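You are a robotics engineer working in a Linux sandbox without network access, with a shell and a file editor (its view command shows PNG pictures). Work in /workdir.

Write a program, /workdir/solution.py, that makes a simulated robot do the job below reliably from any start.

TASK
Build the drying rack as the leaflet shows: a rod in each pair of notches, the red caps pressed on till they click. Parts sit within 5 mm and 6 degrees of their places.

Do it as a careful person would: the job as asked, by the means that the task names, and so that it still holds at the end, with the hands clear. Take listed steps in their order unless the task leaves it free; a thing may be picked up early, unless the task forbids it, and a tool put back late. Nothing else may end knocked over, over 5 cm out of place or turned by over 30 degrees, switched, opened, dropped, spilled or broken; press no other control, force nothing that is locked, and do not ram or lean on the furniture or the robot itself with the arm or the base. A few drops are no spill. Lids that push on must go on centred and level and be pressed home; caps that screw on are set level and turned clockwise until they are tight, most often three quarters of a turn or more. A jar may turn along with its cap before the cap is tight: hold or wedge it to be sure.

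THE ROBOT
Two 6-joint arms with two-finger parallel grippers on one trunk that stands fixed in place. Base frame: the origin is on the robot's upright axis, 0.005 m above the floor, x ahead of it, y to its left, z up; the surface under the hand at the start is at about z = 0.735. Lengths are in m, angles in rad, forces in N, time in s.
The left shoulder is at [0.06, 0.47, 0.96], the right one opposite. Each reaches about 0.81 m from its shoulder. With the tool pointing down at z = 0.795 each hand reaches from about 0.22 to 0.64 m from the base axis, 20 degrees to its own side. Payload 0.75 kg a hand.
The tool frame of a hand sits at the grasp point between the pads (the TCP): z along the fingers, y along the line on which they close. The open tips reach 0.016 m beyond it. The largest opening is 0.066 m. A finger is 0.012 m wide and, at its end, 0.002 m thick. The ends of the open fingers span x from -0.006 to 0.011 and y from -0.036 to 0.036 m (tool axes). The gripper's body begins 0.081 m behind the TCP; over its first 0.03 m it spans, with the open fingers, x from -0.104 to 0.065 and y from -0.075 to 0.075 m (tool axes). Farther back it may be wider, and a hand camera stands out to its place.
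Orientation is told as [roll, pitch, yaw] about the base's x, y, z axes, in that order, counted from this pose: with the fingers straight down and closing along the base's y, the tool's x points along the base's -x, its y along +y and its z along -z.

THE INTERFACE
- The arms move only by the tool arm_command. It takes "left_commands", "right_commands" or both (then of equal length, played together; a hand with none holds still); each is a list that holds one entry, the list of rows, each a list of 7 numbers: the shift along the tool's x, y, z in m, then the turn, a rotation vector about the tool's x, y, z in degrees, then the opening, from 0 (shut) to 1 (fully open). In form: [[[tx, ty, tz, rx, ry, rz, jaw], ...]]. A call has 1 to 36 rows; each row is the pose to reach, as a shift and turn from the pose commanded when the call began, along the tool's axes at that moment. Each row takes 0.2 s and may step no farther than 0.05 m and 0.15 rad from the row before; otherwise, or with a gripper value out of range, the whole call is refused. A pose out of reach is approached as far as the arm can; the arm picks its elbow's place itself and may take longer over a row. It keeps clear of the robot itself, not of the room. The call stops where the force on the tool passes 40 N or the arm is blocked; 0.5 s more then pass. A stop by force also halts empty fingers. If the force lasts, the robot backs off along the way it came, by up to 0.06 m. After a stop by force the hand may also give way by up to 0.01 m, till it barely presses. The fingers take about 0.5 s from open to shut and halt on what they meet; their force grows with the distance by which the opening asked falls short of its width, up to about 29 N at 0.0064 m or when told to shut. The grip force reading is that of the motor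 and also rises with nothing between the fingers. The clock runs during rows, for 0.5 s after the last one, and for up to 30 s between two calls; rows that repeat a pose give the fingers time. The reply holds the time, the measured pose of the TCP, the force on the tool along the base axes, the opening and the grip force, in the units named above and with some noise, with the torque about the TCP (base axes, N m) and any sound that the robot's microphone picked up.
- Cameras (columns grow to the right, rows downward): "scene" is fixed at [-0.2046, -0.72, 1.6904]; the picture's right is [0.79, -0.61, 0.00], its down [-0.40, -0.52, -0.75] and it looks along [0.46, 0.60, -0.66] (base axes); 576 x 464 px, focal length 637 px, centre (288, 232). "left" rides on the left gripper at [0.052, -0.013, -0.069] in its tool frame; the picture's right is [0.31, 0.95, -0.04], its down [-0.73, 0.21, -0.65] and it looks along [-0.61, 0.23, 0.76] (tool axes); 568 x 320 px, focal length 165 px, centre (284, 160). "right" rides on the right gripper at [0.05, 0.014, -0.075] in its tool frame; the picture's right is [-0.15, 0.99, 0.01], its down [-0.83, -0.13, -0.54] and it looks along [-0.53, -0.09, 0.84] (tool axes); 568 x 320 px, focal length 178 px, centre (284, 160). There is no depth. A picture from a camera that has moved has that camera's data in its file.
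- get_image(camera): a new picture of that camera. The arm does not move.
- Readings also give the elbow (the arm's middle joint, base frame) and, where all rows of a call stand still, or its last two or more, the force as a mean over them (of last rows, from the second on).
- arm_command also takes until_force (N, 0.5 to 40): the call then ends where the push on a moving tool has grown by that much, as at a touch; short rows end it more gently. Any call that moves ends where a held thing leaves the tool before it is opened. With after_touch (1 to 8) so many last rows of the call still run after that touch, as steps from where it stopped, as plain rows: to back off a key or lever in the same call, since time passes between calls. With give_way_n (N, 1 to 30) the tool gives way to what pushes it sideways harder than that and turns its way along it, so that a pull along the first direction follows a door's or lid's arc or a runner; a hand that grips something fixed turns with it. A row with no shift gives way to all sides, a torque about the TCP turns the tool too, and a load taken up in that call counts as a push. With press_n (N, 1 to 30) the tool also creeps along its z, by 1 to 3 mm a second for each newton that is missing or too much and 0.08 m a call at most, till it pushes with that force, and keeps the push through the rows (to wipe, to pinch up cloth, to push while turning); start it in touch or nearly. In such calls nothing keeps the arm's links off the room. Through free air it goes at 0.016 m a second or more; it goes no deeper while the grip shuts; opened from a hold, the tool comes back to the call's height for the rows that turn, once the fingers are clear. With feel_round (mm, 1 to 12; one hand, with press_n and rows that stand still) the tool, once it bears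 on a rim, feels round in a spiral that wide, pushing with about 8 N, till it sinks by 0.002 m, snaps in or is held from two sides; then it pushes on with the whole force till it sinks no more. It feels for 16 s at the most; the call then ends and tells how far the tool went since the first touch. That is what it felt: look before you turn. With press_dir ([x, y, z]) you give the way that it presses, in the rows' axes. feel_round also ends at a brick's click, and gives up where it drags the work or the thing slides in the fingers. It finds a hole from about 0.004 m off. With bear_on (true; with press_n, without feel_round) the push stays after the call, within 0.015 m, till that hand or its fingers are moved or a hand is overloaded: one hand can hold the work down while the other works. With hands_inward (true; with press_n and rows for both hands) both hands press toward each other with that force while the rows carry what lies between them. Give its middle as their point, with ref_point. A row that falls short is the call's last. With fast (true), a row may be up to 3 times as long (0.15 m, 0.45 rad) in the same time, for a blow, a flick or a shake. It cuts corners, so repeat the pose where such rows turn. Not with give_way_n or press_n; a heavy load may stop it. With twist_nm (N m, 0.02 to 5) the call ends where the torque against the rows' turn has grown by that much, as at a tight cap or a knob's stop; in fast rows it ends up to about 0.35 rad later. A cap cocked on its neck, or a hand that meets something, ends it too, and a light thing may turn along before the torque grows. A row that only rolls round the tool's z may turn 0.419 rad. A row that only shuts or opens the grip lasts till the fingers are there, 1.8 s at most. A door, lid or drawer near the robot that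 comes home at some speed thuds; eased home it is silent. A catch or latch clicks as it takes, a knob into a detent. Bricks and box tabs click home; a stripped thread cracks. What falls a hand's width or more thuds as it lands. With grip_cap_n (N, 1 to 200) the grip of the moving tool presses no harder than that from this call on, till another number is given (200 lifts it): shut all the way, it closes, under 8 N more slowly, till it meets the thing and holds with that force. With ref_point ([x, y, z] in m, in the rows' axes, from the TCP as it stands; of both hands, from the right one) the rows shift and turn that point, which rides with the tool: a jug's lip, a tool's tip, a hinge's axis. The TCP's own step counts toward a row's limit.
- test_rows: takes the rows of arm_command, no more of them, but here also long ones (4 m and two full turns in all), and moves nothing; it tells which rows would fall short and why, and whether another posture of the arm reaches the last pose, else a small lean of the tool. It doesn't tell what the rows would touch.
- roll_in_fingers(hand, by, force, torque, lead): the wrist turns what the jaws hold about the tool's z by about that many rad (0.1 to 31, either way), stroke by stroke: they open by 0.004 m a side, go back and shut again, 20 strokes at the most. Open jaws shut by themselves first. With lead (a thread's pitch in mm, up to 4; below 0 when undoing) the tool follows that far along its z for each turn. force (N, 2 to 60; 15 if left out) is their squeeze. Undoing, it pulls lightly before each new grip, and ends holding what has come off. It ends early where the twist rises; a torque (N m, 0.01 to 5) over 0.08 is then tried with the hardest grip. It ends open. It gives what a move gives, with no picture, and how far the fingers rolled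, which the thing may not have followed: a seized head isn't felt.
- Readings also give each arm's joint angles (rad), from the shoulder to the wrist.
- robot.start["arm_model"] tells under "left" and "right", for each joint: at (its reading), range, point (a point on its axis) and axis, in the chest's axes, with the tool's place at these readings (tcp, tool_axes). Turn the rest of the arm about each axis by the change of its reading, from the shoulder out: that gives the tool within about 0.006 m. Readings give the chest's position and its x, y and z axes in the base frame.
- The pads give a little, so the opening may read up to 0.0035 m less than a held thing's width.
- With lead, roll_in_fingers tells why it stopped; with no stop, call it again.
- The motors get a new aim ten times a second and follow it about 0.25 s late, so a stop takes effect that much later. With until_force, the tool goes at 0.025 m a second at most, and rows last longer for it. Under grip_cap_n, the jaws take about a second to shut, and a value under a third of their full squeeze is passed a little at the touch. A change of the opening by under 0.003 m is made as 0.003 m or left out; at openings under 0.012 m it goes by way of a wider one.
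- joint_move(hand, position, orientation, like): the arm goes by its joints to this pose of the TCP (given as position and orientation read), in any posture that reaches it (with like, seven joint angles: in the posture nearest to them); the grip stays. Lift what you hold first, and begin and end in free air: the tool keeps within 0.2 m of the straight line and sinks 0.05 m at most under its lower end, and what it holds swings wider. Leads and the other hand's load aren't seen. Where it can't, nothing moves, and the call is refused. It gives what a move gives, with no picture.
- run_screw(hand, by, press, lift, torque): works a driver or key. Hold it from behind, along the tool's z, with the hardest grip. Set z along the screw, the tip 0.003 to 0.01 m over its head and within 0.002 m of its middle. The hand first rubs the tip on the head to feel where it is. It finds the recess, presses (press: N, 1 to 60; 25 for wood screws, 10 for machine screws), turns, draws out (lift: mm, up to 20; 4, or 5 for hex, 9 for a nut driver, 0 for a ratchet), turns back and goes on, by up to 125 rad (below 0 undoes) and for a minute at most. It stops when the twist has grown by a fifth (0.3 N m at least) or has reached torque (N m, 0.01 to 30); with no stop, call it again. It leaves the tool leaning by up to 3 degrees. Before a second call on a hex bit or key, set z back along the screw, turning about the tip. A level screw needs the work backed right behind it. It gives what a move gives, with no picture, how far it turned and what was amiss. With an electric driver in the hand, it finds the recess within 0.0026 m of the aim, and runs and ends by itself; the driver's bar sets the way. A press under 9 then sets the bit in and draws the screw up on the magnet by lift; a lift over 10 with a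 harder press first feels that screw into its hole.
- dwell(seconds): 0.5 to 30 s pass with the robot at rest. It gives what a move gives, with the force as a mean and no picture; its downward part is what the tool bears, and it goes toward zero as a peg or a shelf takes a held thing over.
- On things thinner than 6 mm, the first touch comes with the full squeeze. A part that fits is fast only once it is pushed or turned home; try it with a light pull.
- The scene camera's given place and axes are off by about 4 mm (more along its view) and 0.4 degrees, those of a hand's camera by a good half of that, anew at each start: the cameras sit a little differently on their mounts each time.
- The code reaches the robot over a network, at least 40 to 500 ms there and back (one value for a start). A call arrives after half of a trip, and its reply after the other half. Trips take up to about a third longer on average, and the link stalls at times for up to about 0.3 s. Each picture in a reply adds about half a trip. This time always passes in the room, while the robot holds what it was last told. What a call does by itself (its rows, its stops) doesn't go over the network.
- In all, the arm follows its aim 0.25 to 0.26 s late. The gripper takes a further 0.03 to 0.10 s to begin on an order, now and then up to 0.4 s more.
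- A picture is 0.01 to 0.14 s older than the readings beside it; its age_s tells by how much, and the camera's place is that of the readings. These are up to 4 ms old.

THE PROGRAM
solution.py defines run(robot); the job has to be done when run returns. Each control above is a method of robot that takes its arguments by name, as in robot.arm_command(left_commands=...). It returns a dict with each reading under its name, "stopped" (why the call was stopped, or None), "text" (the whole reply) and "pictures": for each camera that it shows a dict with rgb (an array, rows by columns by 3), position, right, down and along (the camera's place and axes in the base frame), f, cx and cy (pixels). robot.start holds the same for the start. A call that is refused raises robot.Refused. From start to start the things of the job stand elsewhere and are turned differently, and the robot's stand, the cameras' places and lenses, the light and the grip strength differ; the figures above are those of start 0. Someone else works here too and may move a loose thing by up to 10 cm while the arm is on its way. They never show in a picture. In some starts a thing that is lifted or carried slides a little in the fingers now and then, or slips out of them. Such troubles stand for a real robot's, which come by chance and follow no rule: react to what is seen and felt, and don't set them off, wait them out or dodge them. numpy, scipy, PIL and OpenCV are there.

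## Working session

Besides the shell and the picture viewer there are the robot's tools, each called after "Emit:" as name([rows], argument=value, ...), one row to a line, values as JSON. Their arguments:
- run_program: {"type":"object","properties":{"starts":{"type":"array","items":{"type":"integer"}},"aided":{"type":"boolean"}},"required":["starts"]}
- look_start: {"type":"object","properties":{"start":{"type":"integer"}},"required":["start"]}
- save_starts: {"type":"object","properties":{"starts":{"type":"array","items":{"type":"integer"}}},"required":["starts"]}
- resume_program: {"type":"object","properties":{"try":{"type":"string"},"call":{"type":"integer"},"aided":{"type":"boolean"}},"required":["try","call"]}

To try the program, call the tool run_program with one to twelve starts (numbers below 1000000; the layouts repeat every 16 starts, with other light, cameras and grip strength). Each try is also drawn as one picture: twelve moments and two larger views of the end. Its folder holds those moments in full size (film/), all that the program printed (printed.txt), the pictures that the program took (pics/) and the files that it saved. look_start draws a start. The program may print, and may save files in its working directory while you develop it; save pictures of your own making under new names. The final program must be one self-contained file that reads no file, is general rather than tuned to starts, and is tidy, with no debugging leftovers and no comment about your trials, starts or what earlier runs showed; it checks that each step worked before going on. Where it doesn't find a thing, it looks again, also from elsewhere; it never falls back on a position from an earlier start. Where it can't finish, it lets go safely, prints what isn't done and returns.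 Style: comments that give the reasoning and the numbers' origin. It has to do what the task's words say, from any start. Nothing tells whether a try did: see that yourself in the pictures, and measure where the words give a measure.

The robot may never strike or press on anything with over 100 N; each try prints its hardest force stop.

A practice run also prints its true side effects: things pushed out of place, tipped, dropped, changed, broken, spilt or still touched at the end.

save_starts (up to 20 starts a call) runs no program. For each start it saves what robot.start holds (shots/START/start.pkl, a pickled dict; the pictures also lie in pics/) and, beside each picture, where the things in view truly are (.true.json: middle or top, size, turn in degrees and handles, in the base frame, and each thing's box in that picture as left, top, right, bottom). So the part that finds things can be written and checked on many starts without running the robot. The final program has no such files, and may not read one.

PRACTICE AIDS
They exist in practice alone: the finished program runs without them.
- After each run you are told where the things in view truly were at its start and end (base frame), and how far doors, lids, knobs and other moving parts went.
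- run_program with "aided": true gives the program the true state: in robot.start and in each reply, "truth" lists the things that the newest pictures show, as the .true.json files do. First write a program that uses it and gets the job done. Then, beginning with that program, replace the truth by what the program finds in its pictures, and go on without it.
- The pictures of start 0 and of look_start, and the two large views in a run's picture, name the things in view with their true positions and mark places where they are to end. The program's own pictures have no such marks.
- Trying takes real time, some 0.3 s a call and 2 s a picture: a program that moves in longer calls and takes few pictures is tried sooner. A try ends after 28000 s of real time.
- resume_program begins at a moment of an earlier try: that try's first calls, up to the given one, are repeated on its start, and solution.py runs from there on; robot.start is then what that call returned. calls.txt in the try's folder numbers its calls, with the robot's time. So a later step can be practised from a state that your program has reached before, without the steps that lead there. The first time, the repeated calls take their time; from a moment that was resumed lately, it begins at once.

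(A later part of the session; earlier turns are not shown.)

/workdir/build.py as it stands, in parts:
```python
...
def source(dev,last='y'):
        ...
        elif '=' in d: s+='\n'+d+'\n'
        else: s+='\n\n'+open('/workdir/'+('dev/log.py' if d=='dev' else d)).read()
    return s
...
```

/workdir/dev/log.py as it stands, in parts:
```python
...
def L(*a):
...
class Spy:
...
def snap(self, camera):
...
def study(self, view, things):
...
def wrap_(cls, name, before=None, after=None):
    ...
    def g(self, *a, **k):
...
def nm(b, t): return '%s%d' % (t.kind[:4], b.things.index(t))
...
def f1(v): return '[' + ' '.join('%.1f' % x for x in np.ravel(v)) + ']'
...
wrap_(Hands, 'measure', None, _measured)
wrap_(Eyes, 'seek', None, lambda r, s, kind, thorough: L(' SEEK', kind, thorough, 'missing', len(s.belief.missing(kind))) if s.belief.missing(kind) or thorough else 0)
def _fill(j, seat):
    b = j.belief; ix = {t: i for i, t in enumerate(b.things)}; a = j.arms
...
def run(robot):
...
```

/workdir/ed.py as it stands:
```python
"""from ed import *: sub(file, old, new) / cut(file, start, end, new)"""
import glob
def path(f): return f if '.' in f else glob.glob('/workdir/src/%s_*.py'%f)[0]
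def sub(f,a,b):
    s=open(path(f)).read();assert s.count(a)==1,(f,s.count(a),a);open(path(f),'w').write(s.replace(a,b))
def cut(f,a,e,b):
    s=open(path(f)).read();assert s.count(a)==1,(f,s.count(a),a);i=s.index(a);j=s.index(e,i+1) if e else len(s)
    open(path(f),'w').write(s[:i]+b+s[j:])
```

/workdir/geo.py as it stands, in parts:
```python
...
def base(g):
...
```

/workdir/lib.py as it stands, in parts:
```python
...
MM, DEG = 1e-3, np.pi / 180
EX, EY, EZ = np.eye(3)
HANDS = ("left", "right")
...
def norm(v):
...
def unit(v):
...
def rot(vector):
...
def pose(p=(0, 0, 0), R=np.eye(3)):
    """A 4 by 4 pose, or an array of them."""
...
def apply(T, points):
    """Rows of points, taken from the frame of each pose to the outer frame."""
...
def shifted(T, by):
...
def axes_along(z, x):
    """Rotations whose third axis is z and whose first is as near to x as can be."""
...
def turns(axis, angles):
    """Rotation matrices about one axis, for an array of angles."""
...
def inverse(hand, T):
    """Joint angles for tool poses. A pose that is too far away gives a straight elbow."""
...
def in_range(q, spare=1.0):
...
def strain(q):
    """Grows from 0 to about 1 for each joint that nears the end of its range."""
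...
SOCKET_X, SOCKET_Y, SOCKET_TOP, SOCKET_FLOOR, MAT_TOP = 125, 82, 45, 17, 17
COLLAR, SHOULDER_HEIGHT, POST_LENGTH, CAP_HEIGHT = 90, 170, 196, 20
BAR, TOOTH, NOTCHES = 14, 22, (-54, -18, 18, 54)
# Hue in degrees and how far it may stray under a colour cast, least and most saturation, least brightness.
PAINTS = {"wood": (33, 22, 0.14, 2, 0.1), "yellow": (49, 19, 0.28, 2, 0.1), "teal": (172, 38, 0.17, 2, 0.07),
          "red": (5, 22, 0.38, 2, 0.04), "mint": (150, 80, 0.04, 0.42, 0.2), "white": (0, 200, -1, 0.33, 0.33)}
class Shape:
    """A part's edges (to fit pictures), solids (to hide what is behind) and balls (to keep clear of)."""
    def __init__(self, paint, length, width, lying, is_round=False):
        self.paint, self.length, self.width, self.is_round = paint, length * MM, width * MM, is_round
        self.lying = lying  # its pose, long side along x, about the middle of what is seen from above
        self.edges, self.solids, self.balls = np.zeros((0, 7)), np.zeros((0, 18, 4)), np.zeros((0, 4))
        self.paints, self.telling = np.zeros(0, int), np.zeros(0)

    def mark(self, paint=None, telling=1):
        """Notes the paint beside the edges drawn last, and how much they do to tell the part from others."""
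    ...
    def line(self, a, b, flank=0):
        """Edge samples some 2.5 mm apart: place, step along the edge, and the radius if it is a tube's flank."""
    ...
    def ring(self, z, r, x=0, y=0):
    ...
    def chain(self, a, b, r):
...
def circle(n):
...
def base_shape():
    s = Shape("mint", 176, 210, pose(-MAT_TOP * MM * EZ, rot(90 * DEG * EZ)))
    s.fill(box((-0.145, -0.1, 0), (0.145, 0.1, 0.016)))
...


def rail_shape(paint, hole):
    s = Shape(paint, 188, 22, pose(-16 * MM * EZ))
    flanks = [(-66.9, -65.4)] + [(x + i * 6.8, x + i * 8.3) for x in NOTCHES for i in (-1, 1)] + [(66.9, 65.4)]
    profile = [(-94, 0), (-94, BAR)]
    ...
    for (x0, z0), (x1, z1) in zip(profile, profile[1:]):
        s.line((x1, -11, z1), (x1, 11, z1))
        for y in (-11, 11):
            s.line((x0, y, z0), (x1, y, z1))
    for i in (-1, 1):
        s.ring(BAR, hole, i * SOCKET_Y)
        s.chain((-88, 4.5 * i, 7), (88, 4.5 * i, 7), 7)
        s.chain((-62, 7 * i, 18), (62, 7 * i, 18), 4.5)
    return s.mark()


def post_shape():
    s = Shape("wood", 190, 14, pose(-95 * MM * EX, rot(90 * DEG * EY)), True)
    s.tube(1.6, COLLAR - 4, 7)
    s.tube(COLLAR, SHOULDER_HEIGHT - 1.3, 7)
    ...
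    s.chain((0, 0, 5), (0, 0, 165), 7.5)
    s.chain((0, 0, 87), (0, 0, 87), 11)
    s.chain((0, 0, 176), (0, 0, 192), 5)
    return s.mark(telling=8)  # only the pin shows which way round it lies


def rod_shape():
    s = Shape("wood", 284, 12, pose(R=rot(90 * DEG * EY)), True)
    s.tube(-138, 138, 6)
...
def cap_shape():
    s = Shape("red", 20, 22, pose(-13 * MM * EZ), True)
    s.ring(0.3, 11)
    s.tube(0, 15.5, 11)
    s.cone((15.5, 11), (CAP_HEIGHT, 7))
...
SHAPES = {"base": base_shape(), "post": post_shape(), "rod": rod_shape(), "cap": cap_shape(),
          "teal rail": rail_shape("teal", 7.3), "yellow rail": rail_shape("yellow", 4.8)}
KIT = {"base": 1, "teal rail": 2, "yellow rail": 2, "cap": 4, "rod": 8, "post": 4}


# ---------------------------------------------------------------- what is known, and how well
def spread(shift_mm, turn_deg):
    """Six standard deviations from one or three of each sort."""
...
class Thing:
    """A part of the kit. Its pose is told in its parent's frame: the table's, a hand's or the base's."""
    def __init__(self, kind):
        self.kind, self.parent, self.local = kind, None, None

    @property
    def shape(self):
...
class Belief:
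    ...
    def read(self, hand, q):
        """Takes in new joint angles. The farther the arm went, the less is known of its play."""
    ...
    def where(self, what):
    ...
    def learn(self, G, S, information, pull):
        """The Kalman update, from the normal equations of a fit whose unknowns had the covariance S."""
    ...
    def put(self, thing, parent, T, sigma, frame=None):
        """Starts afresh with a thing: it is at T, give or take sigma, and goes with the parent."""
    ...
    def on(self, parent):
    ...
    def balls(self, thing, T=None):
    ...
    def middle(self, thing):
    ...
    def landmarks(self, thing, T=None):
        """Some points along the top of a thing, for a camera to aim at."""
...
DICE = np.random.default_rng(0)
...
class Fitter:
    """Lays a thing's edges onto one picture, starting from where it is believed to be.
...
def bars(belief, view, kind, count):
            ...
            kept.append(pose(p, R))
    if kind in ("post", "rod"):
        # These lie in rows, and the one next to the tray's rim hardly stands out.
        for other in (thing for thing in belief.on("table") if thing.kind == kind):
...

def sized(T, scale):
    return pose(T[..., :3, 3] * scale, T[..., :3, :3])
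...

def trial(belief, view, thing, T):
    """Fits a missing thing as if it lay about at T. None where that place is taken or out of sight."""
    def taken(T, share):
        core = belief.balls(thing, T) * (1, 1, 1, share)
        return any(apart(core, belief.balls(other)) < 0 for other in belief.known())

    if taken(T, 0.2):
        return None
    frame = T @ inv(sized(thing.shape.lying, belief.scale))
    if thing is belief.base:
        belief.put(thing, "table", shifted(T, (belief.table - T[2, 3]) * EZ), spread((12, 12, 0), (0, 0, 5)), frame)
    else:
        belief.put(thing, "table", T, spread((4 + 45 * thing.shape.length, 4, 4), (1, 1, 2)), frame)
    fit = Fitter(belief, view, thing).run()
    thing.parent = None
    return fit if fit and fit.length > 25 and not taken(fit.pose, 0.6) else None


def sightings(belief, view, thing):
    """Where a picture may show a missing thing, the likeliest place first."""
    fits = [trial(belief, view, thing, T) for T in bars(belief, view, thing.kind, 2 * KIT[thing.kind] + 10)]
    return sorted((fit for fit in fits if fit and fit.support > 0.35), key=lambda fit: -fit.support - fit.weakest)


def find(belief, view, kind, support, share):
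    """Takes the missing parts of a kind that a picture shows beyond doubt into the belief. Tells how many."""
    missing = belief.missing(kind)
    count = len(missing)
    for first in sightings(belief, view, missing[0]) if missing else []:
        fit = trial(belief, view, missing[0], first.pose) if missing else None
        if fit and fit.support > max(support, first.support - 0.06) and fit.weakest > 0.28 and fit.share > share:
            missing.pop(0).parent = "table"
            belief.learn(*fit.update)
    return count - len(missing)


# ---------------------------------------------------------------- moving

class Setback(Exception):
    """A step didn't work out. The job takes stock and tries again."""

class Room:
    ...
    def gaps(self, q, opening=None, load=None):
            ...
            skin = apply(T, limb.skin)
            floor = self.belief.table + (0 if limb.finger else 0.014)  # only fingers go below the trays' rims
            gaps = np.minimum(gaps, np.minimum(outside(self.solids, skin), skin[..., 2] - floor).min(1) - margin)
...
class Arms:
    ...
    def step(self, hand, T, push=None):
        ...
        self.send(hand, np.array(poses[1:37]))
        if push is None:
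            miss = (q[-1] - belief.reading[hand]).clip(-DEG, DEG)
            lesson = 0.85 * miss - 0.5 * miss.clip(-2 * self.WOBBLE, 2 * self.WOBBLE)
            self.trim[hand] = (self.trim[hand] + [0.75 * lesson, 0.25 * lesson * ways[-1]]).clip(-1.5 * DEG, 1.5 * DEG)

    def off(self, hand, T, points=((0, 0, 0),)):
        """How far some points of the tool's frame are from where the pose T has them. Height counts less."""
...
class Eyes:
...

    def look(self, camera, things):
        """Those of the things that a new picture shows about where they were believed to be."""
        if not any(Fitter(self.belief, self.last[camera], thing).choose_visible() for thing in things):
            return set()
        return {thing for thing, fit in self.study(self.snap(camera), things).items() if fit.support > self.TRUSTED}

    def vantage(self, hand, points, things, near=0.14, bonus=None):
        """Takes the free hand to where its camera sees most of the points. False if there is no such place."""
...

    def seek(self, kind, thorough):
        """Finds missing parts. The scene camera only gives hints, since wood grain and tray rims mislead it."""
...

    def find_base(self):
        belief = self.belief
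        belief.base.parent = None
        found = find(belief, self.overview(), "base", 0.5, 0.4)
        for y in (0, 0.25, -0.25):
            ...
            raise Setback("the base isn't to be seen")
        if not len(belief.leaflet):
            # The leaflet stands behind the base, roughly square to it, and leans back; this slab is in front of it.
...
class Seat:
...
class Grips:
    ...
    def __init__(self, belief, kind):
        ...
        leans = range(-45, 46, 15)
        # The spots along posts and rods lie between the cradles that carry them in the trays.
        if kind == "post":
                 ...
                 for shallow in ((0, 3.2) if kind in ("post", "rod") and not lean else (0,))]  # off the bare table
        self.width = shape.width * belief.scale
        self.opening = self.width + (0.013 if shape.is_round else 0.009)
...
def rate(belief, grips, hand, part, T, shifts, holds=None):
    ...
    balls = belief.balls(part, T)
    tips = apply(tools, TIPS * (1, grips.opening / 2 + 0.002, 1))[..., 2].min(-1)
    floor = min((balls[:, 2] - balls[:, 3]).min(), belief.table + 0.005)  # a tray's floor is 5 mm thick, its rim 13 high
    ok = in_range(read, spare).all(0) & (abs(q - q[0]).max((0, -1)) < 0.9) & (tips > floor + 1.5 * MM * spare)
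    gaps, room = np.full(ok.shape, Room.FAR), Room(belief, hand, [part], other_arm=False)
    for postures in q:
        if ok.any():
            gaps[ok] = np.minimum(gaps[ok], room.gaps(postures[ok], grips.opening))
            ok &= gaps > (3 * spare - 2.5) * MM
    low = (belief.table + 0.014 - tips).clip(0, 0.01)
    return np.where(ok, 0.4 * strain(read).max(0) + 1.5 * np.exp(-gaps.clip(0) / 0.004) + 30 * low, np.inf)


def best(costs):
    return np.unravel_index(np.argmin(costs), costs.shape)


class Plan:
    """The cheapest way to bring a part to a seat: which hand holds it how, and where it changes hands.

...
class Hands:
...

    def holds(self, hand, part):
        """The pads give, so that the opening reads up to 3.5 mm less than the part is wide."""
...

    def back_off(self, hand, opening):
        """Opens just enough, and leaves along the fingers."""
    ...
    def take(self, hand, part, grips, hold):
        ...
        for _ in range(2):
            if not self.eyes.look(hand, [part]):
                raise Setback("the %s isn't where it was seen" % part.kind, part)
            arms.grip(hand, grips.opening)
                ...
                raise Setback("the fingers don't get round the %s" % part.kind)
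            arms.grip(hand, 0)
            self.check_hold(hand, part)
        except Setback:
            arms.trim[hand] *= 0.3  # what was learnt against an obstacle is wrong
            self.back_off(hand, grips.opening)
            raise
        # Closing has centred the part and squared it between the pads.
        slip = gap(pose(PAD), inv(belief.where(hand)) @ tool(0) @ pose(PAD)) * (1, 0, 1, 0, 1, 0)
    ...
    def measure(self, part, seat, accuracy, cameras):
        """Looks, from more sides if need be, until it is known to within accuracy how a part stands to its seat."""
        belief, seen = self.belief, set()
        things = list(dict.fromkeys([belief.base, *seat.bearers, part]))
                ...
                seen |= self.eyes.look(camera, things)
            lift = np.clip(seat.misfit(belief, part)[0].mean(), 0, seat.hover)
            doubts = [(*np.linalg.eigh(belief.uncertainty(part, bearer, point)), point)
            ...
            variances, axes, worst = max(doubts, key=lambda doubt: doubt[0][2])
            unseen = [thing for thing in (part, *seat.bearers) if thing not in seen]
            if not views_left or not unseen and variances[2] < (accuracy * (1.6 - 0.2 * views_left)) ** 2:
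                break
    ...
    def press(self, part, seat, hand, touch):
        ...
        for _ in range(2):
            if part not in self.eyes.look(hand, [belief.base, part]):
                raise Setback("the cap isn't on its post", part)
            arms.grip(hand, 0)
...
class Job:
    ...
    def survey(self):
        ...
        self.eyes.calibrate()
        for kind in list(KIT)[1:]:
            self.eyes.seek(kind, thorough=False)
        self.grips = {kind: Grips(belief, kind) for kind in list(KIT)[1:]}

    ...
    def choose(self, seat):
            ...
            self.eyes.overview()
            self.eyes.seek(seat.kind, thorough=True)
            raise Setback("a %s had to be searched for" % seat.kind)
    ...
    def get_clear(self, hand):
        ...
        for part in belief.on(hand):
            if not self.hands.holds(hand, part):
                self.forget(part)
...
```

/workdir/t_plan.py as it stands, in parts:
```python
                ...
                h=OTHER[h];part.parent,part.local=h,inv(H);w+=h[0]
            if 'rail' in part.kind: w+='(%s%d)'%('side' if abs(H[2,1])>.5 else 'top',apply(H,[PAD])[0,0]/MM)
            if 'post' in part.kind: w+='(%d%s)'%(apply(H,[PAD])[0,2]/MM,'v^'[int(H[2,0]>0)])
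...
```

```bash
cd /workdir && cat > e1.py <<'EOF'
from ed import *
# ---- resting poses
sub('c','''        self.lying = lying  # its pose, long side along x, about the middle of what is seen from above
''','''        # Its poses at rest, long side along x, about a point 20 mm above the table: as laid out, and after a tumble.
        self.lying, self.tumbled = list(lying), []
''')
sub('c','pose(-MAT_TOP * MM * EZ, rot(90 * DEG * EZ)))','[pose(-MAT_TOP * MM * EZ, rot(90 * DEG * EZ))])')
sub('c','''    s = Shape(paint, 188, 22, pose(-16 * MM * EZ))
''','''    s = Shape(paint, 188, 22, [pose(-16 * MM * EZ)])
    s.tumbled = list(pose(-5 * MM * EZ, turns(EX, np.array([90, 180, 270]) * DEG)) @ pose(-11 * MM * EZ))
''')
sub('c','pose(-95 * MM * EX, rot(90 * DEG * EY)), True)','pose(R=turns(EY, [-90 * DEG, 90 * DEG])) @ pose(-95 * MM * EZ), True)')
sub('c','pose(R=rot(90 * DEG * EY)), True)','[pose(R=rot(90 * DEG * EY))], True)')
sub('c','''    s = Shape("red", 20, 22, pose(-13 * MM * EZ), True)
    s.ring(0.3, 11)
''','''    s = Shape("red", 20, 22, [pose(-13 * MM * EZ)], True)
    s.tumbled = list(pose(-4 * MM * EZ, axes_along(np.c_[circle(8), np.zeros(8)], EZ)) @ pose(-9 * MM * EZ))
    s.ring(0, 4.7)
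    s.ring(0.3, 11)
''')
cut('e','    if kind in ("post", "rod"):\n        # These lie in rows','def sized','''    return kept


def beside(belief, kind, others):
    """Poses next to long parts: they are laid out in rows, and wood in a pale tray hardly stands out."""
    rows = [other for other in others if kind != "cap" and abs(other.shape.length - SHAPES[kind].length) < 0.005]
    frames = [pose(belief.middle(other), axes_along(EZ, belief.where(other)[:3, 2 * other.shape.is_round]))
              for other in rows]
    return [T @ pose(side * EY) for T in frames for side in (-0.037, 0.037)]


''')
cut('e','def trial',None,'''def trial(belief, view, thing, T):
    """Fits a missing thing as if it lay about at T. None where that place is taken or out of sight."""
    def taken(T, share):
        core = belief.balls(thing, T) * (1, 1, 1, share)
        return any(apart(core, belief.balls(other)) < 0 for other in belief.known())

    if taken(T, 0.2):
        return None
    shape = thing.shape
    if thing is belief.base:
        belief.put(thing, "table", shifted(T, (belief.table - T[2, 3]) * EZ), spread((12, 12, 0), (0, 0, 5)), T)
    else:
        frame = pose(belief.balls(thing, T)[:, :3].mean(0), axes_along(EZ, T[:3, 2 * shape.is_round] + 1e-3 * EX))
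        belief.put(thing, "table", T, spread((4 + 45 * shape.length, 4, 5), (1, 1.3, 0.45 / shape.length)), frame)
    fit = Fitter(belief, view, thing).run()
    thing.parent = None
    return fit if fit and fit.length > 25 and fit.support > 0.3 and not taken(fit.pose, 0.6) else None


def merit(fit):
    """A true part that is well in sight gets over 1.1, wood grain and trays' rims get less."""
    return (fit.support + fit.weakest) * min(1, fit.share / 0.35)


def sightings(belief, view, thing, places):
    """What a picture shows of a missing thing at these places, the likeliest first."""
    def tried(place, poses):
        return list(filter(None, (trial(belief, view, thing, place @ sized(T, belief.scale)) for T in poses)))

    fits = []
    for place in places:
        usual = tried(place, thing.shape.lying)
        fits += usual + tried(place, thing.shape.tumbled if usual and usual[0].support < 0.8 else [])
    return sorted(fits, key=merit, reverse=True)


def find(belief, view, kind, least):
    """Takes the missing parts of a kind that a picture shows with that merit into the belief. Gives the other fits."""
    missing, doubtful = belief.missing(kind), []
    places = bars(belief, view, kind, KIT[kind] + 9) + beside(belief, kind, belief.on("table")) if missing else []
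    while missing and places:
        fits, places = sightings(belief, view, missing[0], places), []
        for first in fits:
            fit = trial(belief, view, missing[0], first.pose) if missing and merit(first) > 0.6 else None
            # Which way round a post lies shows only when nearly all of it is in sight.
            if fit and merit(fit) > max(least, merit(first) - 0.15) and fit.share > (0.8 if kind == "post" else 0.45):
                missing[0].parent = "table"
                belief.learn(*fit.update)
                places += beside(belief, kind, [missing.pop(0)])
            elif fit:
                doubtful.append(fit)
    return doubtful
''')
cut('g','    def seek(','    def find_base','''    def seek(self, kinds, patience):
        """Finds missing parts by following the best hint that any picture gave, until so many in a row led nowhere.

        The scene camera only gives hints: from there a post is seven pixels wide. Where there are no good ones,
        the table is gone over patch by patch.
        """
        belief, view, in_vain = self.belief, self.last["scene"], -1
        patch = np.c_[0.09 * circle(8), np.zeros(8)] + np.r_[DICE.uniform(-0.05, 0.05, 2), belief.table + 0.03]
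        hints = [(0.85, kind, patch + (x, y, 0))
                 for y in (0.1, -0.1, -0.3, -0.5, 0.3, 0.5) for x in (0.33, 0.55) for kind in kinds]
        visited = np.zeros((0, 3))

        def promise(hint):
            worth, kind, points = hint
            core = np.r_[points.mean(0), 0.003][None]
            taken = len(points) > len(patch) and any(apart(core, belief.balls(other)) < 0 for other in belief.known())
            return worth - 0.3 * np.sum(norm(visited - core[:, :3]) < 0.03) - 9 * (taken or not belief.missing(kind))

        while True:
            known = len(belief.known())
            for kind in kinds if view else ():
                fits = find(belief, view, kind, np.inf if view.camera == "scene" else 1.2 if "rail" in kind else 1.1)
                hints += [(merit(fit), kind, belief.landmarks(Thing(kind), fit.pose)) for fit in fits]
            in_vain = in_vain + 1 if known == len(belief.known()) else 0
            if in_vain == patience or not any(belief.missing(kind) for kind in kinds):
                return
            points = max(hints, key=promise)[2]
            visited = np.r_[visited, [points.mean(0)]]
            view = self.close_view(points, slant=0.3)
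            if view:
                self.study(view, [thing for thing in belief.known() if norm(belief.middle(thing) - visited[-1]) < 0.25])

''')
cut('g','        found = find(belief, self.overview()','        if not len(belief.leaflet)','''        find(belief, self.overview(), "base", 1)
        for y in (0, 0.25, -0.25):
            if not belief.base.parent and (view := self.close_view(np.c_[0.15 * circle(8) + (0.48, y), [0.9] * 8])):
                find(belief, view, "base", 1)
        if not belief.base.parent:
            raise Setback("the base isn't to be seen")
''')
cut('g','    def look(','    def vantage','''    def look(self, camera, things):
        """The support that a new picture gives to each of the things that should be in it."""
        if not any(Fitter(self.belief, self.last[camera], thing).choose_visible() for thing in things):
            return {}
        return {thing: fit.support for thing, fit in self.study(self.snap(camera), things).items()}

''')
sub('k','''        for kind in list(KIT)[1:]:
            self.eyes.seek(kind, thorough=False)
        self.grips = {kind: Grips(belief, kind) for kind in list(KIT)[1:]}''','''        self.eyes.seek(LOOSE, 4)
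        self.grips = {kind: Grips(belief, kind) for kind in LOOSE}''')
sub('k','self.eyes.seek(seat.kind, thorough=True)','self.eyes.seek([seat.kind], 16)')
sub('k','''        for kind in list(KIT)[1:]:
            eyes.seek(kind, thorough=False)''','''        eyes.seek(LOOSE, 3)''')
sub('c','"rod": 8, "post": 4}\n','"rod": 8, "post": 4}\nLOOSE = list(KIT)[1:]\n')
cut('dev/log.py',"wrap_(Eyes, 'seek'","def _fill","""wrap_(Eyes, 'seek', None, lambda r, s, kinds, n: L(' SEEK', n, 'missing', [t.kind for t in s.belief.on(None)]))
_find = find
def find(b, view, kind, least):
    m = b.missing(kind); t = _tm.process_time(); r = _find(b, view, kind, least)
    if m: L('  find v%d' % getattr(view, 'id', 0), kind, ' '.join('%s%s z%s' % (nm(b, x), f1(b.middle(x) * 100), f1(b.where(x)[:3, 2])) for x in m if x.parent), 'left', f1([merit(f) for f in r[:3]]), '%.1fs' % (_tm.process_time() - t))
    return r
""")
# ---- measure
cut('j','        belief, seen = self.belief, set()','            lift = np.clip(seat.misfit','''        belief, support = self.belief, {part: 0}
        mouths = np.c_[seat.points(belief), np.zeros(len(seat.mates))]
        around = [thing for thing in belief.on(belief.base) if apart(mouths, belief.balls(thing)) < 0.015]
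        things = [thing for thing in dict.fromkeys([belief.base, *around, *seat.bearers]) if thing is not part] + [part]
        for views_left in (3, 2, 1, 0):
            for camera in cameras:
                for thing, value in self.eyes.look(camera, things).items():
                    support[thing] = max(value, support.get(thing, 0))
''')
sub('j','''            unseen = [thing for thing in (part, *seat.bearers) if thing not in seen]
''','''            # A bearer may be covered by now, or half in shadow, but it mustn't be plainly absent.
            unseen = [part] * int(support[part] < Eyes.TRUSTED) + [b for b in seat.bearers if support.get(b, 1) < 0.33]
''')
sub('j','            if not self.eyes.look(hand, [part]):\n','            if self.eyes.look(hand, [part]).get(part, 0) < Eyes.TRUSTED:\n')
sub('j','''            if part not in self.eyes.look(hand, [belief.base, part]):
''','''            if self.eyes.look(hand, [belief.base, part]).get(part, 1) < 0.33:
''')
cut('j','    def holds(','    def back_off','''    def holds(self, hand):
        return self.belief.opening[hand] > 0.004

    def check_hold(self, hand, part):
        if not self.holds(hand):
            raise Setback("the %s has left the %s hand" % (part.kind, hand))

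''')
sub('k','self.hands.holds(hand, part)','self.hands.holds(hand)')
cut('j','            arms.grip(hand, 0)\n            self.check_hold(hand, part)','            arms.trim[hand] *= 0.3','''            arms.grip(hand, 0)
            # The pads give, so that the opening reads from 0.5 to 3.5 mm less than the part is wide.
            if not -4 * MM < belief.opening[hand] - grips.width < 0.5 * MM:
                raise Setback("the fingers haven't closed on the %s alone" % part.kind, part)
        except Setback:
            part.snags.append(tool(0))
''')
sub('j','''        # Closing has centred the part''','''        part.snags.clear()
        # Closing has centred the part''')
sub('d','''        self.kind, self.parent, self.local = kind, None, None
''','''        self.kind, self.parent, self.local = kind, None, None
        self.snags = []  # tool poses in which the fingers met something else on their way to it
''')
# ---- blocked
sub('f','''        if push is None:
            miss =''','''        if push is None:
            # Left to itself the arm lands within 4 mm, and its friction reads as less than 9 N against that way.
            short = T[:3, 3] - belief.where(hand)[:3, 3]
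            if norm(short) > 4 * MM and unit(short) @ self.reply[hand + "_wrist_force"] < -9:
                raise Setback("something is in the way of the %s hand" % hand)
            miss =''')
# ---- grips
cut('i','        # The spots along posts and rods','        self.width = shape.width','''        # Each spot: its place, how the tool stands to it, the leans, and by how many mm the grip may be shallower,
        # to keep the tips off the bare table or a tray's rim. Posts and rods are taken between their cradles.
        if kind == "post":
            spots = [((0, 0, s), across, range(-42, 43, 7), 3.2) for s in (61, 68, 112, 126)]
        elif kind == "rod":
            spots = [((0, 0, s), across, leans, 3.2) for s in (0, 32, 64)]
            self.twins = np.r_[self.twins, self.twins @ pose(R=down)]
        elif kind == "cap":
            spots = [((0, 0, 10.5 + min(lean / 16, 3)), down, [lean], 5 - lean / 30) for lean in range(0, 90, 8)]
        else:  # from above, from the side and from below; the teeth are as high as the bar is wide
            spots = [((x, 0, 10.5), down, leans, 6.5 * (x < 70)) for x in (0, 36, 76)]
            spots += [((x, 0, 11), rot(90 * DEG * EX), leans, 0) for x in (-36, 0, 36)]
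            spots += [((x, 0, 8), np.eye(3), (-30, 0, 30), 0) for x in (0, 76)]
        grips = []
        for spot, R, angles, shallower in spots:
            for lean, facing, rise in itertools.product(np.array(angles) * DEG, (0, np.pi), {0, shallower}):
                if not rise or kind == "cap" or abs(lean) < (1 if shape.is_round else 40) * DEG:
                    dip = 4 * abs(np.sin(lean)) * (rise > 6)  # a leaning fingertip reaches lower with its corner
                    place = (np.array(spot) * belief.scale - (rise + dip) * R[:, 2]) * MM
                    grips.append((pose(place, R @ rot(lean * EY) @ rot(facing * EZ)) @ pose(-PAD),
                                  0.3 * np.sin(lean) ** 2 + bool(rise) * (1.5 if shape.is_round else 0.2)))
''')
cut('i','    tips = apply(tools, TIPS','def best','''    tips = apply(tools, TIPS * (1, grips.opening / 2 + 0.002, 1))[..., 2].min(-1)
    floor = min((balls[:, 2] - balls[:, 3]).min(), belief.table + TRAY_FLOOR)
    ok = in_range(read, spare).all(0) & (abs(q - q[0]).max((0, -1)) < 0.9) & (tips > floor + 1.5 * MM * spare)
    gaps, room = np.full(ok.shape, Room.FAR), Room(belief, hand, [part], other_arm=False)
    # The shut fingers keep farther off than the open ones: what they pinch along with the part comes along.
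    for postures, opening, more in [(q[0], grips.width - 0.004, 2 * MM)] + [(a, grips.opening, 0) for a in q]:
        if ok.any():
            gaps[ok] = np.minimum(gaps[ok], room.gaps(postures[ok], opening) - more)
            ok &= gaps > (3 * spare - 2.5) * MM
    # The trays aren't looked for. Tips below their rims are a risk, and all the more once they have met something.
    low = np.square((belief.table + TRAY_RIM - tips) / 0.005).clip(0, 1) * (tips < belief.table + TRAY_RIM)
    costs = 0.4 * strain(read).max(0) + 1.5 * np.exp(-gaps.clip(0) / 0.004) + (0.7 + 3 * len(part.snags)) * low
    for snag in part.snags:
        costs += 1.5 * (norm(tools[..., :3, 3] - snag[:3, 3]) + 0.02 * norm(np.cross(tools[..., :3, 1], snag[:3, 1])) < 0.015)
    return np.where(ok, costs, np.inf)


''')
sub('c','BAR, TOOTH, NOTCHES = 14, 22, (-54, -18, 18, 54)\n','BAR, TOOTH, NOTCHES = 14, 22, (-54, -18, 18, 54)\nTRAY_FLOOR, TRAY_RIM = 0.005, 0.014  # in m above the table\n')
sub('f','(0 if limb.finger else 0.014)','(0 if limb.finger else TRAY_RIM)')
sub('t_plan.py',"else 'top',","else 'top' if apply(H,[PAD])[0,2]<.014 else 'sh',")
EOF
python e1.py && python build.py dev MAXSET=6 && export OMP_NUM_THREADS=1 && (python t_plan.py 0 1 2 3 4 5 6 7 > tmp/p1 & python t_plan.py 8 9 10 11 12 13 14 15 > tmp/p2; wait; cat tmp/p1 tmp/p2 | cut -d'|' -f1,2,3,5,6)
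```

```text
0 [0.42 0.14] | r(57v)1.7 rl(118v)4.5 r(57v)2.0 r(118v)3.3 | rlr(side0)6.1 rl(side-33)4.0 | r(sh0)1.4 rl(side-33)3.5 | r3.2 r_l6.3 r2.8 r_l6.4 
1 [0.52 0.03] | rl(123v)3.7 r(109v)1.5 r(109v)1.9 r(109v)1.5 | rl(side-35)3.8 rlr(side0)5.5 | rl(side-35)3.5 r(sh0)1.2 | r_l6.4 r2.7 r_l6.1 r2.6 
2 [0.4  0.17] | r(105v)1.8 rl(118v)4.6 r(57v)2.2 r(105v)4.6 | lr(side-33)4.5 rl(side33)4.1 | r(sh-33)1.6 rl(side33)3.5 | r_l6.7 r_l6.7 r2.8 r_l6.8 
3 [ 0.48 -0.1 ] | r(118v)1.5 r(64v)1.4 r(64v)1.4 r(64v)1.3 | rl(side-38)3.6 r(sh38)1.3 | rl(side38)3.7 r(sh0)1.2 | r_l5.7 r2.3 r2.3 r2.2 
4 [ 0.52 -0.  ] | rl(123v)3.7 r(59v)1.4 r(59v)1.7 r(59v)1.4 | rl(side35)4.0 r(sh-35)1.9 | rl(side-35)3.6 r(sh0)1.2 | r_l6.5 r2.7 r_l6.1 r2.6 
5 [ 0.57 -0.06] | rl(126v)3.7 r(61v)1.4 r(61v)1.3 r(61v)1.1 | rl(side36)3.8 rlr(side0)5.4 | rl(side36)3.7 r(sh0)1.2 | r_r_l9.8 r2.6 r2.9 r2.5 
6 [ 0.51 -0.05] | r(105v)2.0 r(105v)1.5 r(57v)1.6 r(57v)1.4 | rl(side33)4.8 r(sh33)1.6 | rl(side33)3.7 r(sh0)1.2 | r_r7.1 r2.8 r3.0 r2.7 
7 [ 0.48 -0.  ] | r(106v)1.7 r(120v)2.8 r(106v)2.5 r(106v)5.1 | r(top34)3.7 rl(side-34)3.9 | r(sh0)1.5 rl(side-34)3.5 | r2.8 r_l6.6 r2.7 r2.8 
8 [ 0.56 -0.14] | r(58v)1.9 r(107v)1.5 r(107v)1.6 r(58v)1.4 | rlr(side0)5.9 r(sh34)1.6 | rl(side34)4.8 r(sh0)1.2 | r_r6.9 r2.8 r3.0 r2.7 
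9 [0.49 0.06] | r(58v)1.6 rl(120v)3.8 r(107v)1.6 r(58v)1.8 | rl(side0)4.8 rl(side34)4.0 | r(sh0)1.4 rl(side34)3.5 | r2.9 r_l6.3 r2.7 r_l6.3 
10 [0.53 0.05] | r(110v)1.9 rl(124v)4.2 r(110v)2.5 r(110v)2.9 | rlr(side0)5.5 rl(side35)3.7 | r(sh-35)1.7 rl(side-35)3.5 | r_r6.9 r_l6.6 r2.6 r3.1 
11 [0.46 0.  ] | r(105v)1.5 r(105v)1.9 r(105v)1.6 r(57v)2.3 | r(sh33)1.9 rl(side-33)4.0 | r(sh0)1.2 rl(side-33)3.5 | r2.9 r_l6.5 r2.7 r2.9 
12 [0.52 0.  ] | rl(125v)3.6 r(111v)1.5 r(111v)1.7 r(60v)2.0 | rl(side35)3.9 rl(side35)4.4 | rl(side35)3.7 r(sh0)1.2 | r_l6.5 r2.6 r_r6.1 r2.5 
13 [0.57 0.03] | r(109v)2.6 rl(123v)4.6 r(109v)2.4 r(109v)4.4 | rlr(side0)5.8 rl(side35)3.6 | r(sh35)1.8 rl(side35)3.5 | r_r8.0 r_l7.2 r2.7 r_r7.1 
14 [ 0.55 -0.03] | rl(131v)3.6 r(63v)1.4 r(117v)1.6 r(63v)1.3 | rl(side37)3.8 rlr(side0)5.4 | rl(side37)3.5 r(sh0)1.2 | r_l7.9 r2.4 r_r5.6 r2.3 
15 [ 0.5  -0.12] | r(57v)1.7 r(106v)1.5 r(57v)1.9 r(57v)1.6 | rl(side34)3.9 r(sh-34)1.6 | rl(side34)3.8 r(sh0)1.2 | r_r6.5 r2.7 r2.8 r2.8 
```

```bash
cd /workdir && cat > e1.py <<'EOF'
from ed import *
cut('i','    # The shut fingers keep farther','    # The trays aren','''    for postures in q:
        if ok.any():
            gaps[ok] = np.minimum(gaps[ok], room.gaps(postures[ok], grips.opening))
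            ok &= gaps > (3 * spare - 2.5) * MM
    if ok.any():  # what the shut fingers pinch besides the part would come along with it
        ok[ok] = room.gaps(q[0][ok], grips.width - 1.5 * MM) > (6 * spare - 4) * MM
''')
EOF
python e1.py && python build.py dev MAXSET=6 && export OMP_NUM_THREADS=1 && cat > t_find4.py <<'EOF'
"""t_find4.py RUN:START... : finds everything anew from the seek views"""
from off import *
for run in sys.argv[1:]:
    s=int(run.split(':')[1]);b,v=load(run,15);o='%d:'%s;t0=time.time()
    for t in b.things[1:]: t.parent=None
    for n in range(15,30):
        b2,v=load(run,n)
        if b2.on('left') or b2.on('right') or not b.on(None): break
        for h in HANDS: b.read(h,b2.reading[h]);b.opening[h]=b2.opening[h]
        for t in b.known():
            f=Fitter(b,v,t).run()
            if f and f.support>.45: b.learn(*f.update)
        m=b.on(None)
        for kind in LOOSE: find(b,v,kind,1.2 if 'rail' in kind else 1.1)
        o+=' |%d'%n
        for t in m:
            if not t.parent: continue
            tr=[x for x in truth(s%16) if all(w in x['name'].split() for w in t.kind.split())];z=b.where(t)[:3,2]
            d=[norm(b.middle(t)[:2]-x['centre'][:2]) for x in tr];bad=''
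            if tr and min(d)>.016: bad='!%d'%(min(d)*1e3)
            if t.kind=='post' and rot(tr[np.argmin(d)]['yaw']*DEG*EZ)[:,1]@z<0: bad+='REV'
            if t.kind not in('post','rod') and z[2]<.9: bad+='TUMBLED'
            o+=' '+t.kind[0]+bad
    print(o,'missing',[t.kind for t in b.on(None)],'%.0fs'%(time.time()-t0),flush=True)
EOF
(python t_plan.py 0 1 5 10 13 | cut -d'|' -f1,3,6 > tmp/p1; python t_find4.py 14:48 14:49 14:50 14:52 >> tmp/p1) & python t_find4.py 14:53 14:55 14:56 14:61 13:3 13:32 > tmp/p2; wait; cat tmp/p1 tmp/p2
```

```text
0 [0.42 0.14] | rlr(side0)6.1 rl(side-33)3.9 | r2.4 r_l4.6 r1.9 r_l4.6 
1 [0.52 0.03] | rl(side-35)3.7 rlr(side0)5.5 | r_l4.8 r1.9 r_l4.4 r1.8 
5 [ 0.57 -0.06] | rl(side36)3.7 rlr(side0)5.4 | r_l7.0 r1.8 r2.3 r1.7 
10 [0.53 0.05] | rlr(side0)5.4 rl(side35)3.7 | r_r5.3 r_l5.3 r1.9 r2.4 
13 [0.57 0.03] | rlr(side0)5.7 rl(side35)3.6 | r_r5.5 r_l5.8 r1.9 r_r5.0 
48: |15 t t y |16 y c p p p |17 c p |18 c |19 c |20 r r r!28 r |21 r r r r missing [] 18s
49: |15 t t y y |16 p |17 c c c |18 p |19 |20 |21 r r r r r |22 r r |23 |24 r!29 |25 |26 |27 |28 |29 missing ['cap', 'post', 'post'] 41s
50: |15 t y c |16 t y c |17 c p p |18 c p p |19 r |20 r r!28 r |21 r |22 |23 |24 |25 |26 missing ['rod', 'rod', 'rod'] 23s
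52: |15 t y y!27 c c p |16 t c c |17 |18 |19 r r!28 r |20 r r r |21 r r |22 |23 p |24 p |25 |26 |27 |28 p missing [] 32s
53: |15 t t y y!39 c |16 c c |17 |18 r r r |19 r |20 r r r |21 r!36 |22 p p |23 p |24 |25 |26 |27 |28 missing ['cap', 'post'] 34s
55: |15 t t y y!32 c c cTUMBLED |16 |17 |18 c |19 r r r r |20 r!29 |21 r r r |22 |23 p p p |24 |25 |26 |27 |28 |29 missing ['post'] 32s
56: |15 t!32 t y y |16 c c p |17 |18 c c |19 r r r r |20 r |21 r r!33 r |22 |23 |24 p p |25 |26 |27 |28 p missing [] 30s
61: |15 t t y y c |16 |17 |18 c c cTUMBLED |19 r r r |20 r r!34 |21 r |22 r r |23 p p |24 |25 p |26 |27 missing ['post'] 30s
3: |15 t t y y!36 c c p |16 c |17 |18 |19 r r r |20 |21 r r r |22 r!34 r |23 p p |24 p |25 |26 |27 |28 |29 missing ['cap'] 28s
32: |15 t t y y c |16 c |17 c c |18 |19 r r r |20 |21 r |22 r |23 r!27 r r |24 p p |25 p p missing [] 28s
```

```bash
cd /workdir && cat > e1.py <<'EOF'
from ed import *
sub('c','''    s.chain((0, 0, 87), (0, 0, 87), 11)
''','''    for x, y in 8.5 * circle(8)[:4]:
        s.chain((x, y, 87.5), (-x, -y, 87.5), 3)
''')
sub('c','Shape(paint, 188, 22, [pose(-16 * MM * EZ)])','Shape(paint, 188, 22, [pose(np.array([x, 0, -16]) * MM) for x in (0, -36, 36)])  # one tooth looks like the next')
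cut('c','''        s.line((x1, -11, z1), (x1, 11, z1))''','def post_shape','''        s.line((x1, -11, z1), (x1, 11, z1))
        s.mark(telling=1 + (abs(x1) == 94))
        for y in (-11, 11):
            s.line((x0, y, z0), (x1, y, z1))
        s.mark()
    for i in (-1, 1):
        s.ring(BAR, hole, i * SOCKET_Y)
        s.chain((-88, 4.5 * i, 7), (88, 4.5 * i, 7), 7)
        s.chain((-62, 7 * i, 18), (62, 7 * i, 18), 4.5)
    return s.mark(telling=2)


''')
sub('e','''        fits += usual + tried(place, thing.shape.tumbled if usual and usual[0].support < 0.8 else [])
''','''        odd = tried(place, thing.shape.tumbled if usual and max(map(merit, usual)) < 1.5 else [])
        fits += usual + [fit._replace(weakest=fit.weakest - 0.15) for fit in odd]  # with more tries one fits by luck
''')
sub('e','''            # Which way round a post lies shows only when nearly all of it is in sight.
            if fit and merit(fit) > max(least, merit(first) - 0.15) and fit.share > (0.8 if kind == "post" else 0.45):
''','''            # Just how a small part lies shows only when nearly all of it is in sight.
            whole = fit and fit.share > (0.45 if kind in ("base", "rod") else 0.8)
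            if whole and min(merit(fit), merit(first)) > max(least, merit(first) - 0.15):
''')
sub('t_find4.py',"if tr and min(d)>.016:","if tr and min(d)>.016 and t.kind!='rod':")
EOF
python e1.py && python build.py dev MAXSET=6 && export OMP_NUM_THREADS=1
(python t_plan.py 0 1 5 10 13 | cut -d'|' -f1,3,6 > tmp/p1; python t_find4.py 14:48 14:49 14:50 14:52 >> tmp/p1) & python t_find4.py 14:53 14:55 14:56 14:61 13:3 13:32 > tmp/p2; wait; cat tmp/p1 tmp/p2
```

```text
0 [0.42 0.14] | rlr(side0)6.1 rl(side-33)3.9 | r2.4 r_l4.6 r1.9 r_l4.6 
1 [0.52 0.03] | rl(side-35)3.7 rl(side35)4.6 | r_l4.8 r1.9 r_l4.4 r1.8 
5 [ 0.57 -0.06] | rl(side36)3.7 rlr(side0)5.4 | r_l7.0 r1.8 r2.3 r1.7 
10 [0.53 0.05] | rlr(side0)5.4 rl(side35)3.7 | r_r5.3 r_l5.3 r1.9 r2.4 
13 [0.57 0.03] | rlr(side0)5.7 rl(side35)3.6 | r_r5.5 r_l5.8 r1.9 r_r5.0 
48: |15 t y |16 t p p |17 c c p |18 |19 c c |20 r r r r |21 r r r r |22 |23 |24 |25 p |26 |27 |28 missing ['yellow rail'] 58s
49: |15 t t y |16 y p |17 c c c |18 p |19 |20 |21 r r r r r |22 r r |23 |24 r |25 |26 |27 |28 |29 missing ['cap', 'post', 'post'] 45s
50: |15 t |16 t y y c |17 c |18 c p p |19 |20 r r r |21 r |22 c |23 p |24 p |25 |26 missing ['rod', 'rod', 'rod', 'rod'] 36s
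52: |15 t y c c p |16 t c c |17 |18 |19 r r r |20 r r r |21 r r |22 |23 p |24 p |25 y!28 |26 |27 |28 p missing [] 56s
53: |15 t t c |16 y y c c c |17 |18 r r r r |19 |20 r r r |21 r |22 p p |23 p |24 |25 |26 |27 |28 missing ['post'] 33s
55: |15 t c c c |16 |17 y y |18 c |19 r r r r |20 t r |21 r r r |22 |23 p p p |24 |25 |26 |27 |28 |29 missing ['post'] 43s
56: |15 t!32 y y |16 c c p |17 |18 c c |19 r r r r |20 r |21 r r r |22 |23 |24 p p |25 |26 |27 |28 p |29 missing ['teal rail'] 45s
61: |15 t y c |16 t y |17 |18 c c |19 r r r |20 r r |21 r |22 r r |23 p p p |24 |25 p |26 |27 missing ['cap'] 35s
3: |15 t c c p |16 y c |17 |18 |19 r r r |20 |21 r r r |22 r r |23 p p |24 p |25 |26 y |27 |28 |29 missing ['teal rail', 'cap'] 77s
32: |15 t y c |16 y c |17 c c |18 |19 r r r |20 |21 r |22 r |23 r r r |24 p p |25 p p |26 t missing [] 39s
```

```bash
cd /workdir && cat > t1.py <<'EOF'
from t_plan import *
for s in (8,4): print([(x['name'][:4],x['centre']) for x in truth(s) if 'rail' in x['name']])
b=world(5);j=Job.__new__(Job);j.belief=b;j.steps=rack(b);j.seats=sum(j.steps,[]);g=Grips(b,'teal rail')
for k in range(5):
    seat=j.next_seat();part=j.choose(seat);b.put(part,b.base,seat.pose(b),spread(0,0));seat.part=part;seat.checks=2
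seat=j.next_seat();part=j.choose(seat);p=Plan(b,g,part,seat)
a=p.placing('right',seat).min(1);c=rate(b,g,'right',part,b.where(part),way_out(b,part)).min(1)
for i in np.flatnonzero(a<9): print(descr(g.holds[i]),'%.1f %.1f %.1f'%(a[i],c[i],g.effort[i]))
EOF
python t1.py
```

```text
[('teal', [0.323, -0.404, 0.758]), ('teal', [0.37, -0.413, 0.758]), ('yell', [0.447, -0.433, 0.758]), ('yell', [0.409, -0.423, 0.758])]
[('teal', [0.415, -0.274, 0.754]), ('teal', [0.336, -0.262, 0.754]), ('yell', [0.455, -0.28, 0.754]), ('yell', [0.375, -0.268, 0.754])]
at[-36   0  11] z[-0.5 -0.9  0. ] x[ 0.9 -0.5  0. ] 0.8 inf 0.3
at[-36   0  11] z[-0.5 -0.9  0. ] x[-0.9  0.5  0. ] 0.9 inf 0.3
at[-36   0  11] z[-0.3 -1.   0. ] x[ 1.  -0.3  0. ] 0.7 inf 0.2
at[-36   0  11] z[-0.3 -1.   0. ] x[-1.   0.3  0. ] 1.0 inf 0.2
at[-36   0  11] z[ 0. -1.  0.] x[1. 0. 0.] 0.8 inf 0.2
at[-36   0  11] z[ 0. -1.  0.] x[-1.  0.  0.] 1.1 inf 0.2
at[ 0  0 11] z[-0.7 -0.7  0. ] x[-0.7  0.7  0. ] 1.1 inf 0.2
at[ 0  0 11] z[-0.5 -0.9  0. ] x[ 0.9 -0.5  0. ] 1.0 inf 0.1
at[ 0  0 11] z[-0.5 -0.9  0. ] x[-0.9  0.5  0. ] 0.8 inf 0.1
at[ 0  0 11] z[-0.3 -1.   0. ] x[ 1.  -0.3  0. ] 0.9 inf 0.0
at[ 0  0 11] z[-0.3 -1.   0. ] x[-1.   0.3  0. ] 0.9 inf 0.0
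at[ 0  0 11] z[ 0. -1.  0.] x[1. 0. 0.] 0.8 inf 0.0
at[ 0  0 11] z[ 0. -1.  0.] x[-1.  0.  0.] 0.9 inf 0.0
at[ 0  0 11] z[ 0.3 -1.   0. ] x[ 1.   0.3 -0. ] 1.1 inf 0.0
at[ 0  0 11] z[ 0.3 -1.   0. ] x[-1.  -0.3  0. ] 1.3 inf 0.0
at[36  0 11] z[-0.7 -0.7  0. ] x[ 0.7 -0.7  0. ] 2.2 inf 0.3
at[36  0 11] z[-0.5 -0.9  0. ] x[ 0.9 -0.5  0. ] 1.2 inf 0.3
at[36  0 11] z[-0.5 -0.9  0. ] x[-0.9  0.5  0. ] 0.9 inf 0.3
at[36  0 11] z[-0.3 -1.   0. ] x[ 1.  -0.3  0. ] 1.1 inf 0.2
at[36  0 11] z[-0.3 -1.   0. ] x[-1.   0.3  0. ] 0.8 inf 0.2
at[36  0 11] z[ 0. -1.  0.] x[1. 0. 0.] 1.1 inf 0.2
at[36  0 11] z[ 0. -1.  0.] x[-1.  0.  0.] 0.8 inf 0.2
at[36  0 11] z[ 0.3 -1.   0. ] x[ 1.   0.3 -0. ] 1.0 inf 0.2
at[36  0 11] z[ 0.3 -1.   0. ] x[-1.  -0.3  0. ] 0.9 inf 0.2
```

```bash
cd /workdir && sed -i '$d' t1.py && sed -i '2d' t1.py && cat >> t1.py <<'EOF'
room=Room(b,'right',[part],other_arm=False)
for i,H in enumerate(g.holds):
    if apply(H,[PAD])[0,0]>.07 and H[2,2]<0:
        q=inverse('right',seat.pose(b)@g.twins@H)
        print(descr(H),in_range(q),room.gaps(q,g.opening)*1e3,room.gaps(q,g.width-.0015)*1e3)
ims=[]
for run,n,kind in(('14:56',15,'teal rail'),('14:52',25,'yellow rail')):
    b,v=load(run,n)
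    for t in b.things[1:]: t.parent=None
    th=b.missing(kind)[0]
    for f in sightings(b,v,th,bars(b,v,kind,11))[:6]: print(f.pose[:3,3]*100,f.pose[:3,2],'%.2f %.2f %.2f'%(f.support,f.weakest,f.share))
    find(b,v,kind,1.2);ims.append(overlay(b,v,1.3))
mont(ims,'tmp/a.png',2)
EOF
python t1.py
```

```text
at[77  0 11] z[-0.7 -0.  -0.7] x[ 0.7 -0.  -0.7] [False  True] [10.35  4.02] [10.35  0.85]
at[77  0 11] z[-0.7 -0.  -0.7] x[-0.7 -0.   0.7] [False  True] [ 8.92 -6.12] [ 8.92 -6.12]
at[77  0 11] z[-0.5 -0.  -0.9] x[ 0.9 -0.  -0.5] [False  True] [9.48 0.63] [9.48 0.63]
at[77  0 11] z[-0.5 -0.  -0.9] x[-0.9 -0.   0.5] [False  True] [  6.38 -16.55] [  6.38 -16.55]
at[77  0 11] z[-0.3 -0.  -1. ] x[ 1.  -0.  -0.3] [False  True] [ 10.39 -14.09] [ 10.39 -14.09]
at[77  0 11] z[-0.3 -0.  -1. ] x[-1.  -0.   0.3] [False  True] [  4.65 -11.52] [  4.65 -11.52]
at[77  0 11] z[ 0. -0. -1.] x[1. 0. 0.] [False  True] [  0.54 -15.67] [  0.54 -15.67]
at[77  0 11] z[ 0. -0. -1.] x[-1. -0.  0.] [False  True] [ -9.09 -15.67] [ -9.09 -15.67]
at[77  0 11] z[ 0.3 -0.  -1. ] x[1.  0.  0.3] [False  True] [-14.43 -14.43] [-14.43 -14.43]
at[77  0 11] z[ 0.3 -0.  -1. ] x[-1.  -0.  -0.3] [False  True] [-8.85 -8.85] [-8.85 -8.85]
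at[77  0 11] z[ 0.5 -0.  -0.9] x[0.9 0.  0.5] [ True False] [-18.36 -18.36] [-18.36 -18.36]
at[77  0 11] z[ 0.5 -0.  -0.9] x[-0.9 -0.  -0.5] [ True False] [4.54 4.54] [1.69 1.69]
[ 36.44 -44.45  74.59] [-0.01  0.01  1.  ] 0.90 0.89 0.87
[ 36.44 -44.44  74.6 ] [-0.01  0.01  1.  ] 0.90 0.89 0.87
[ 32.37 -40.53  74.61] [0.01 0.   1.  ] 0.86 0.82 0.73
[ 32.37 -40.53  74.62] [0.01 0.   1.  ] 0.86 0.82 0.72
[ 32.35 -40.74  74.81] [-0.   -0.03  1.  ] 0.55 0.51 0.73
[ 36.38 -44.72  74.49] [-0.    0.05  1.  ] 0.65 0.25 0.85
[ 45.79 -30.79  73.97] [ 0.02 -0.    1.  ] 0.78 0.76 0.82
[ 45.82 -30.79  73.99] [ 0.02 -0.01  1.  ] 0.78 0.76 0.82
[ 45.84 -30.78  74.  ] [ 0.02 -0.01  1.  ] 0.77 0.76 0.83
[ 37.73 -26.63  74.06] [ 0.02 -0.    1.  ] 0.62 0.59 0.73
[ 46.05 -30.75  74.15] [ 0.01 -0.02  1.  ] 0.64 0.49 0.82
[ 63.32 -29.95  75.21] [-0.99  0.14 -0.05] 0.69 0.40 0.86
```

View /workdir/tmp/a.png

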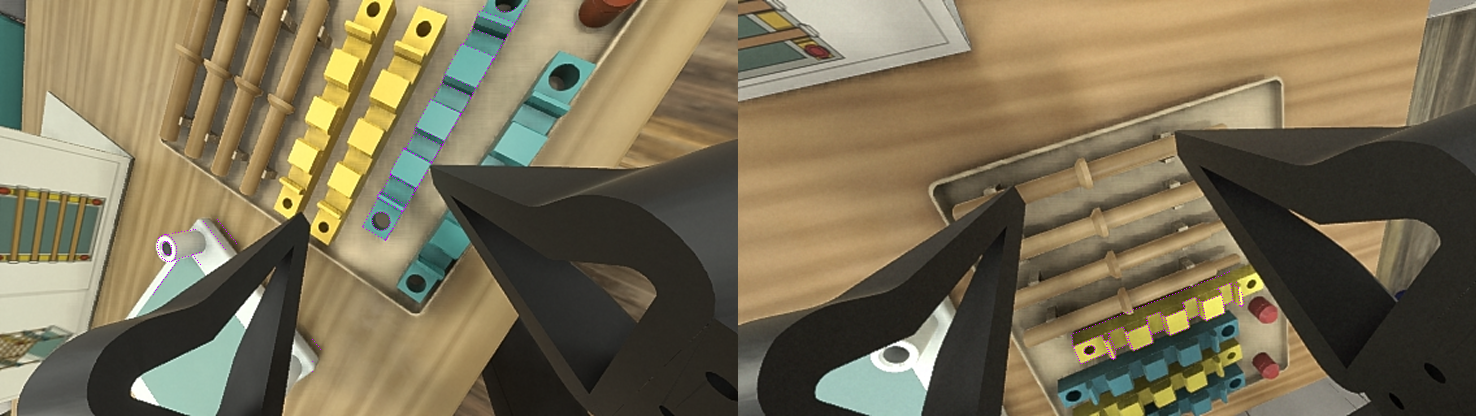

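```bash
cd /workdir && cat > e1.py <<'EOF'
from ed import *
sub('i','''    if ok.any():  # what the shut fingers pinch besides the part would come along with it
''','''    if ok.any() and part.kind == "cap":  # it is as wide as a rail, which would come along if it were pinched too
''')
EOF
python e1.py && python build.py dev MAXSET=6 && export OMP_NUM_THREADS=1
python t_plan.py 0 1 | cut -d'|' -f1,3,6 > tmp/p1 & python t_plan.py 5 13 | cut -d'|' -f1,3,6 > tmp/p2; wait; cat tmp/p1 tmp/p2
```

```text
0 [0.42 0.14] | rl(top71)5.6 rl(side-33)3.9 | r2.4 r_l4.6 r1.9 r_l4.6 
1 [0.52 0.03] | rl(side-35)3.7 r(top74)4.3 | r_l4.8 r1.9 r_l4.4 r1.8 
5 [ 0.57 -0.06] | rl(side36)3.7 r(top-76)3.1 | r_l7.0 r1.8 r2.3 r1.7 
13 [0.57 0.03] | r(top74)4.3 rl(side35)3.6 | r_r5.5 r_l5.8 r1.9 r_r5.0 
```

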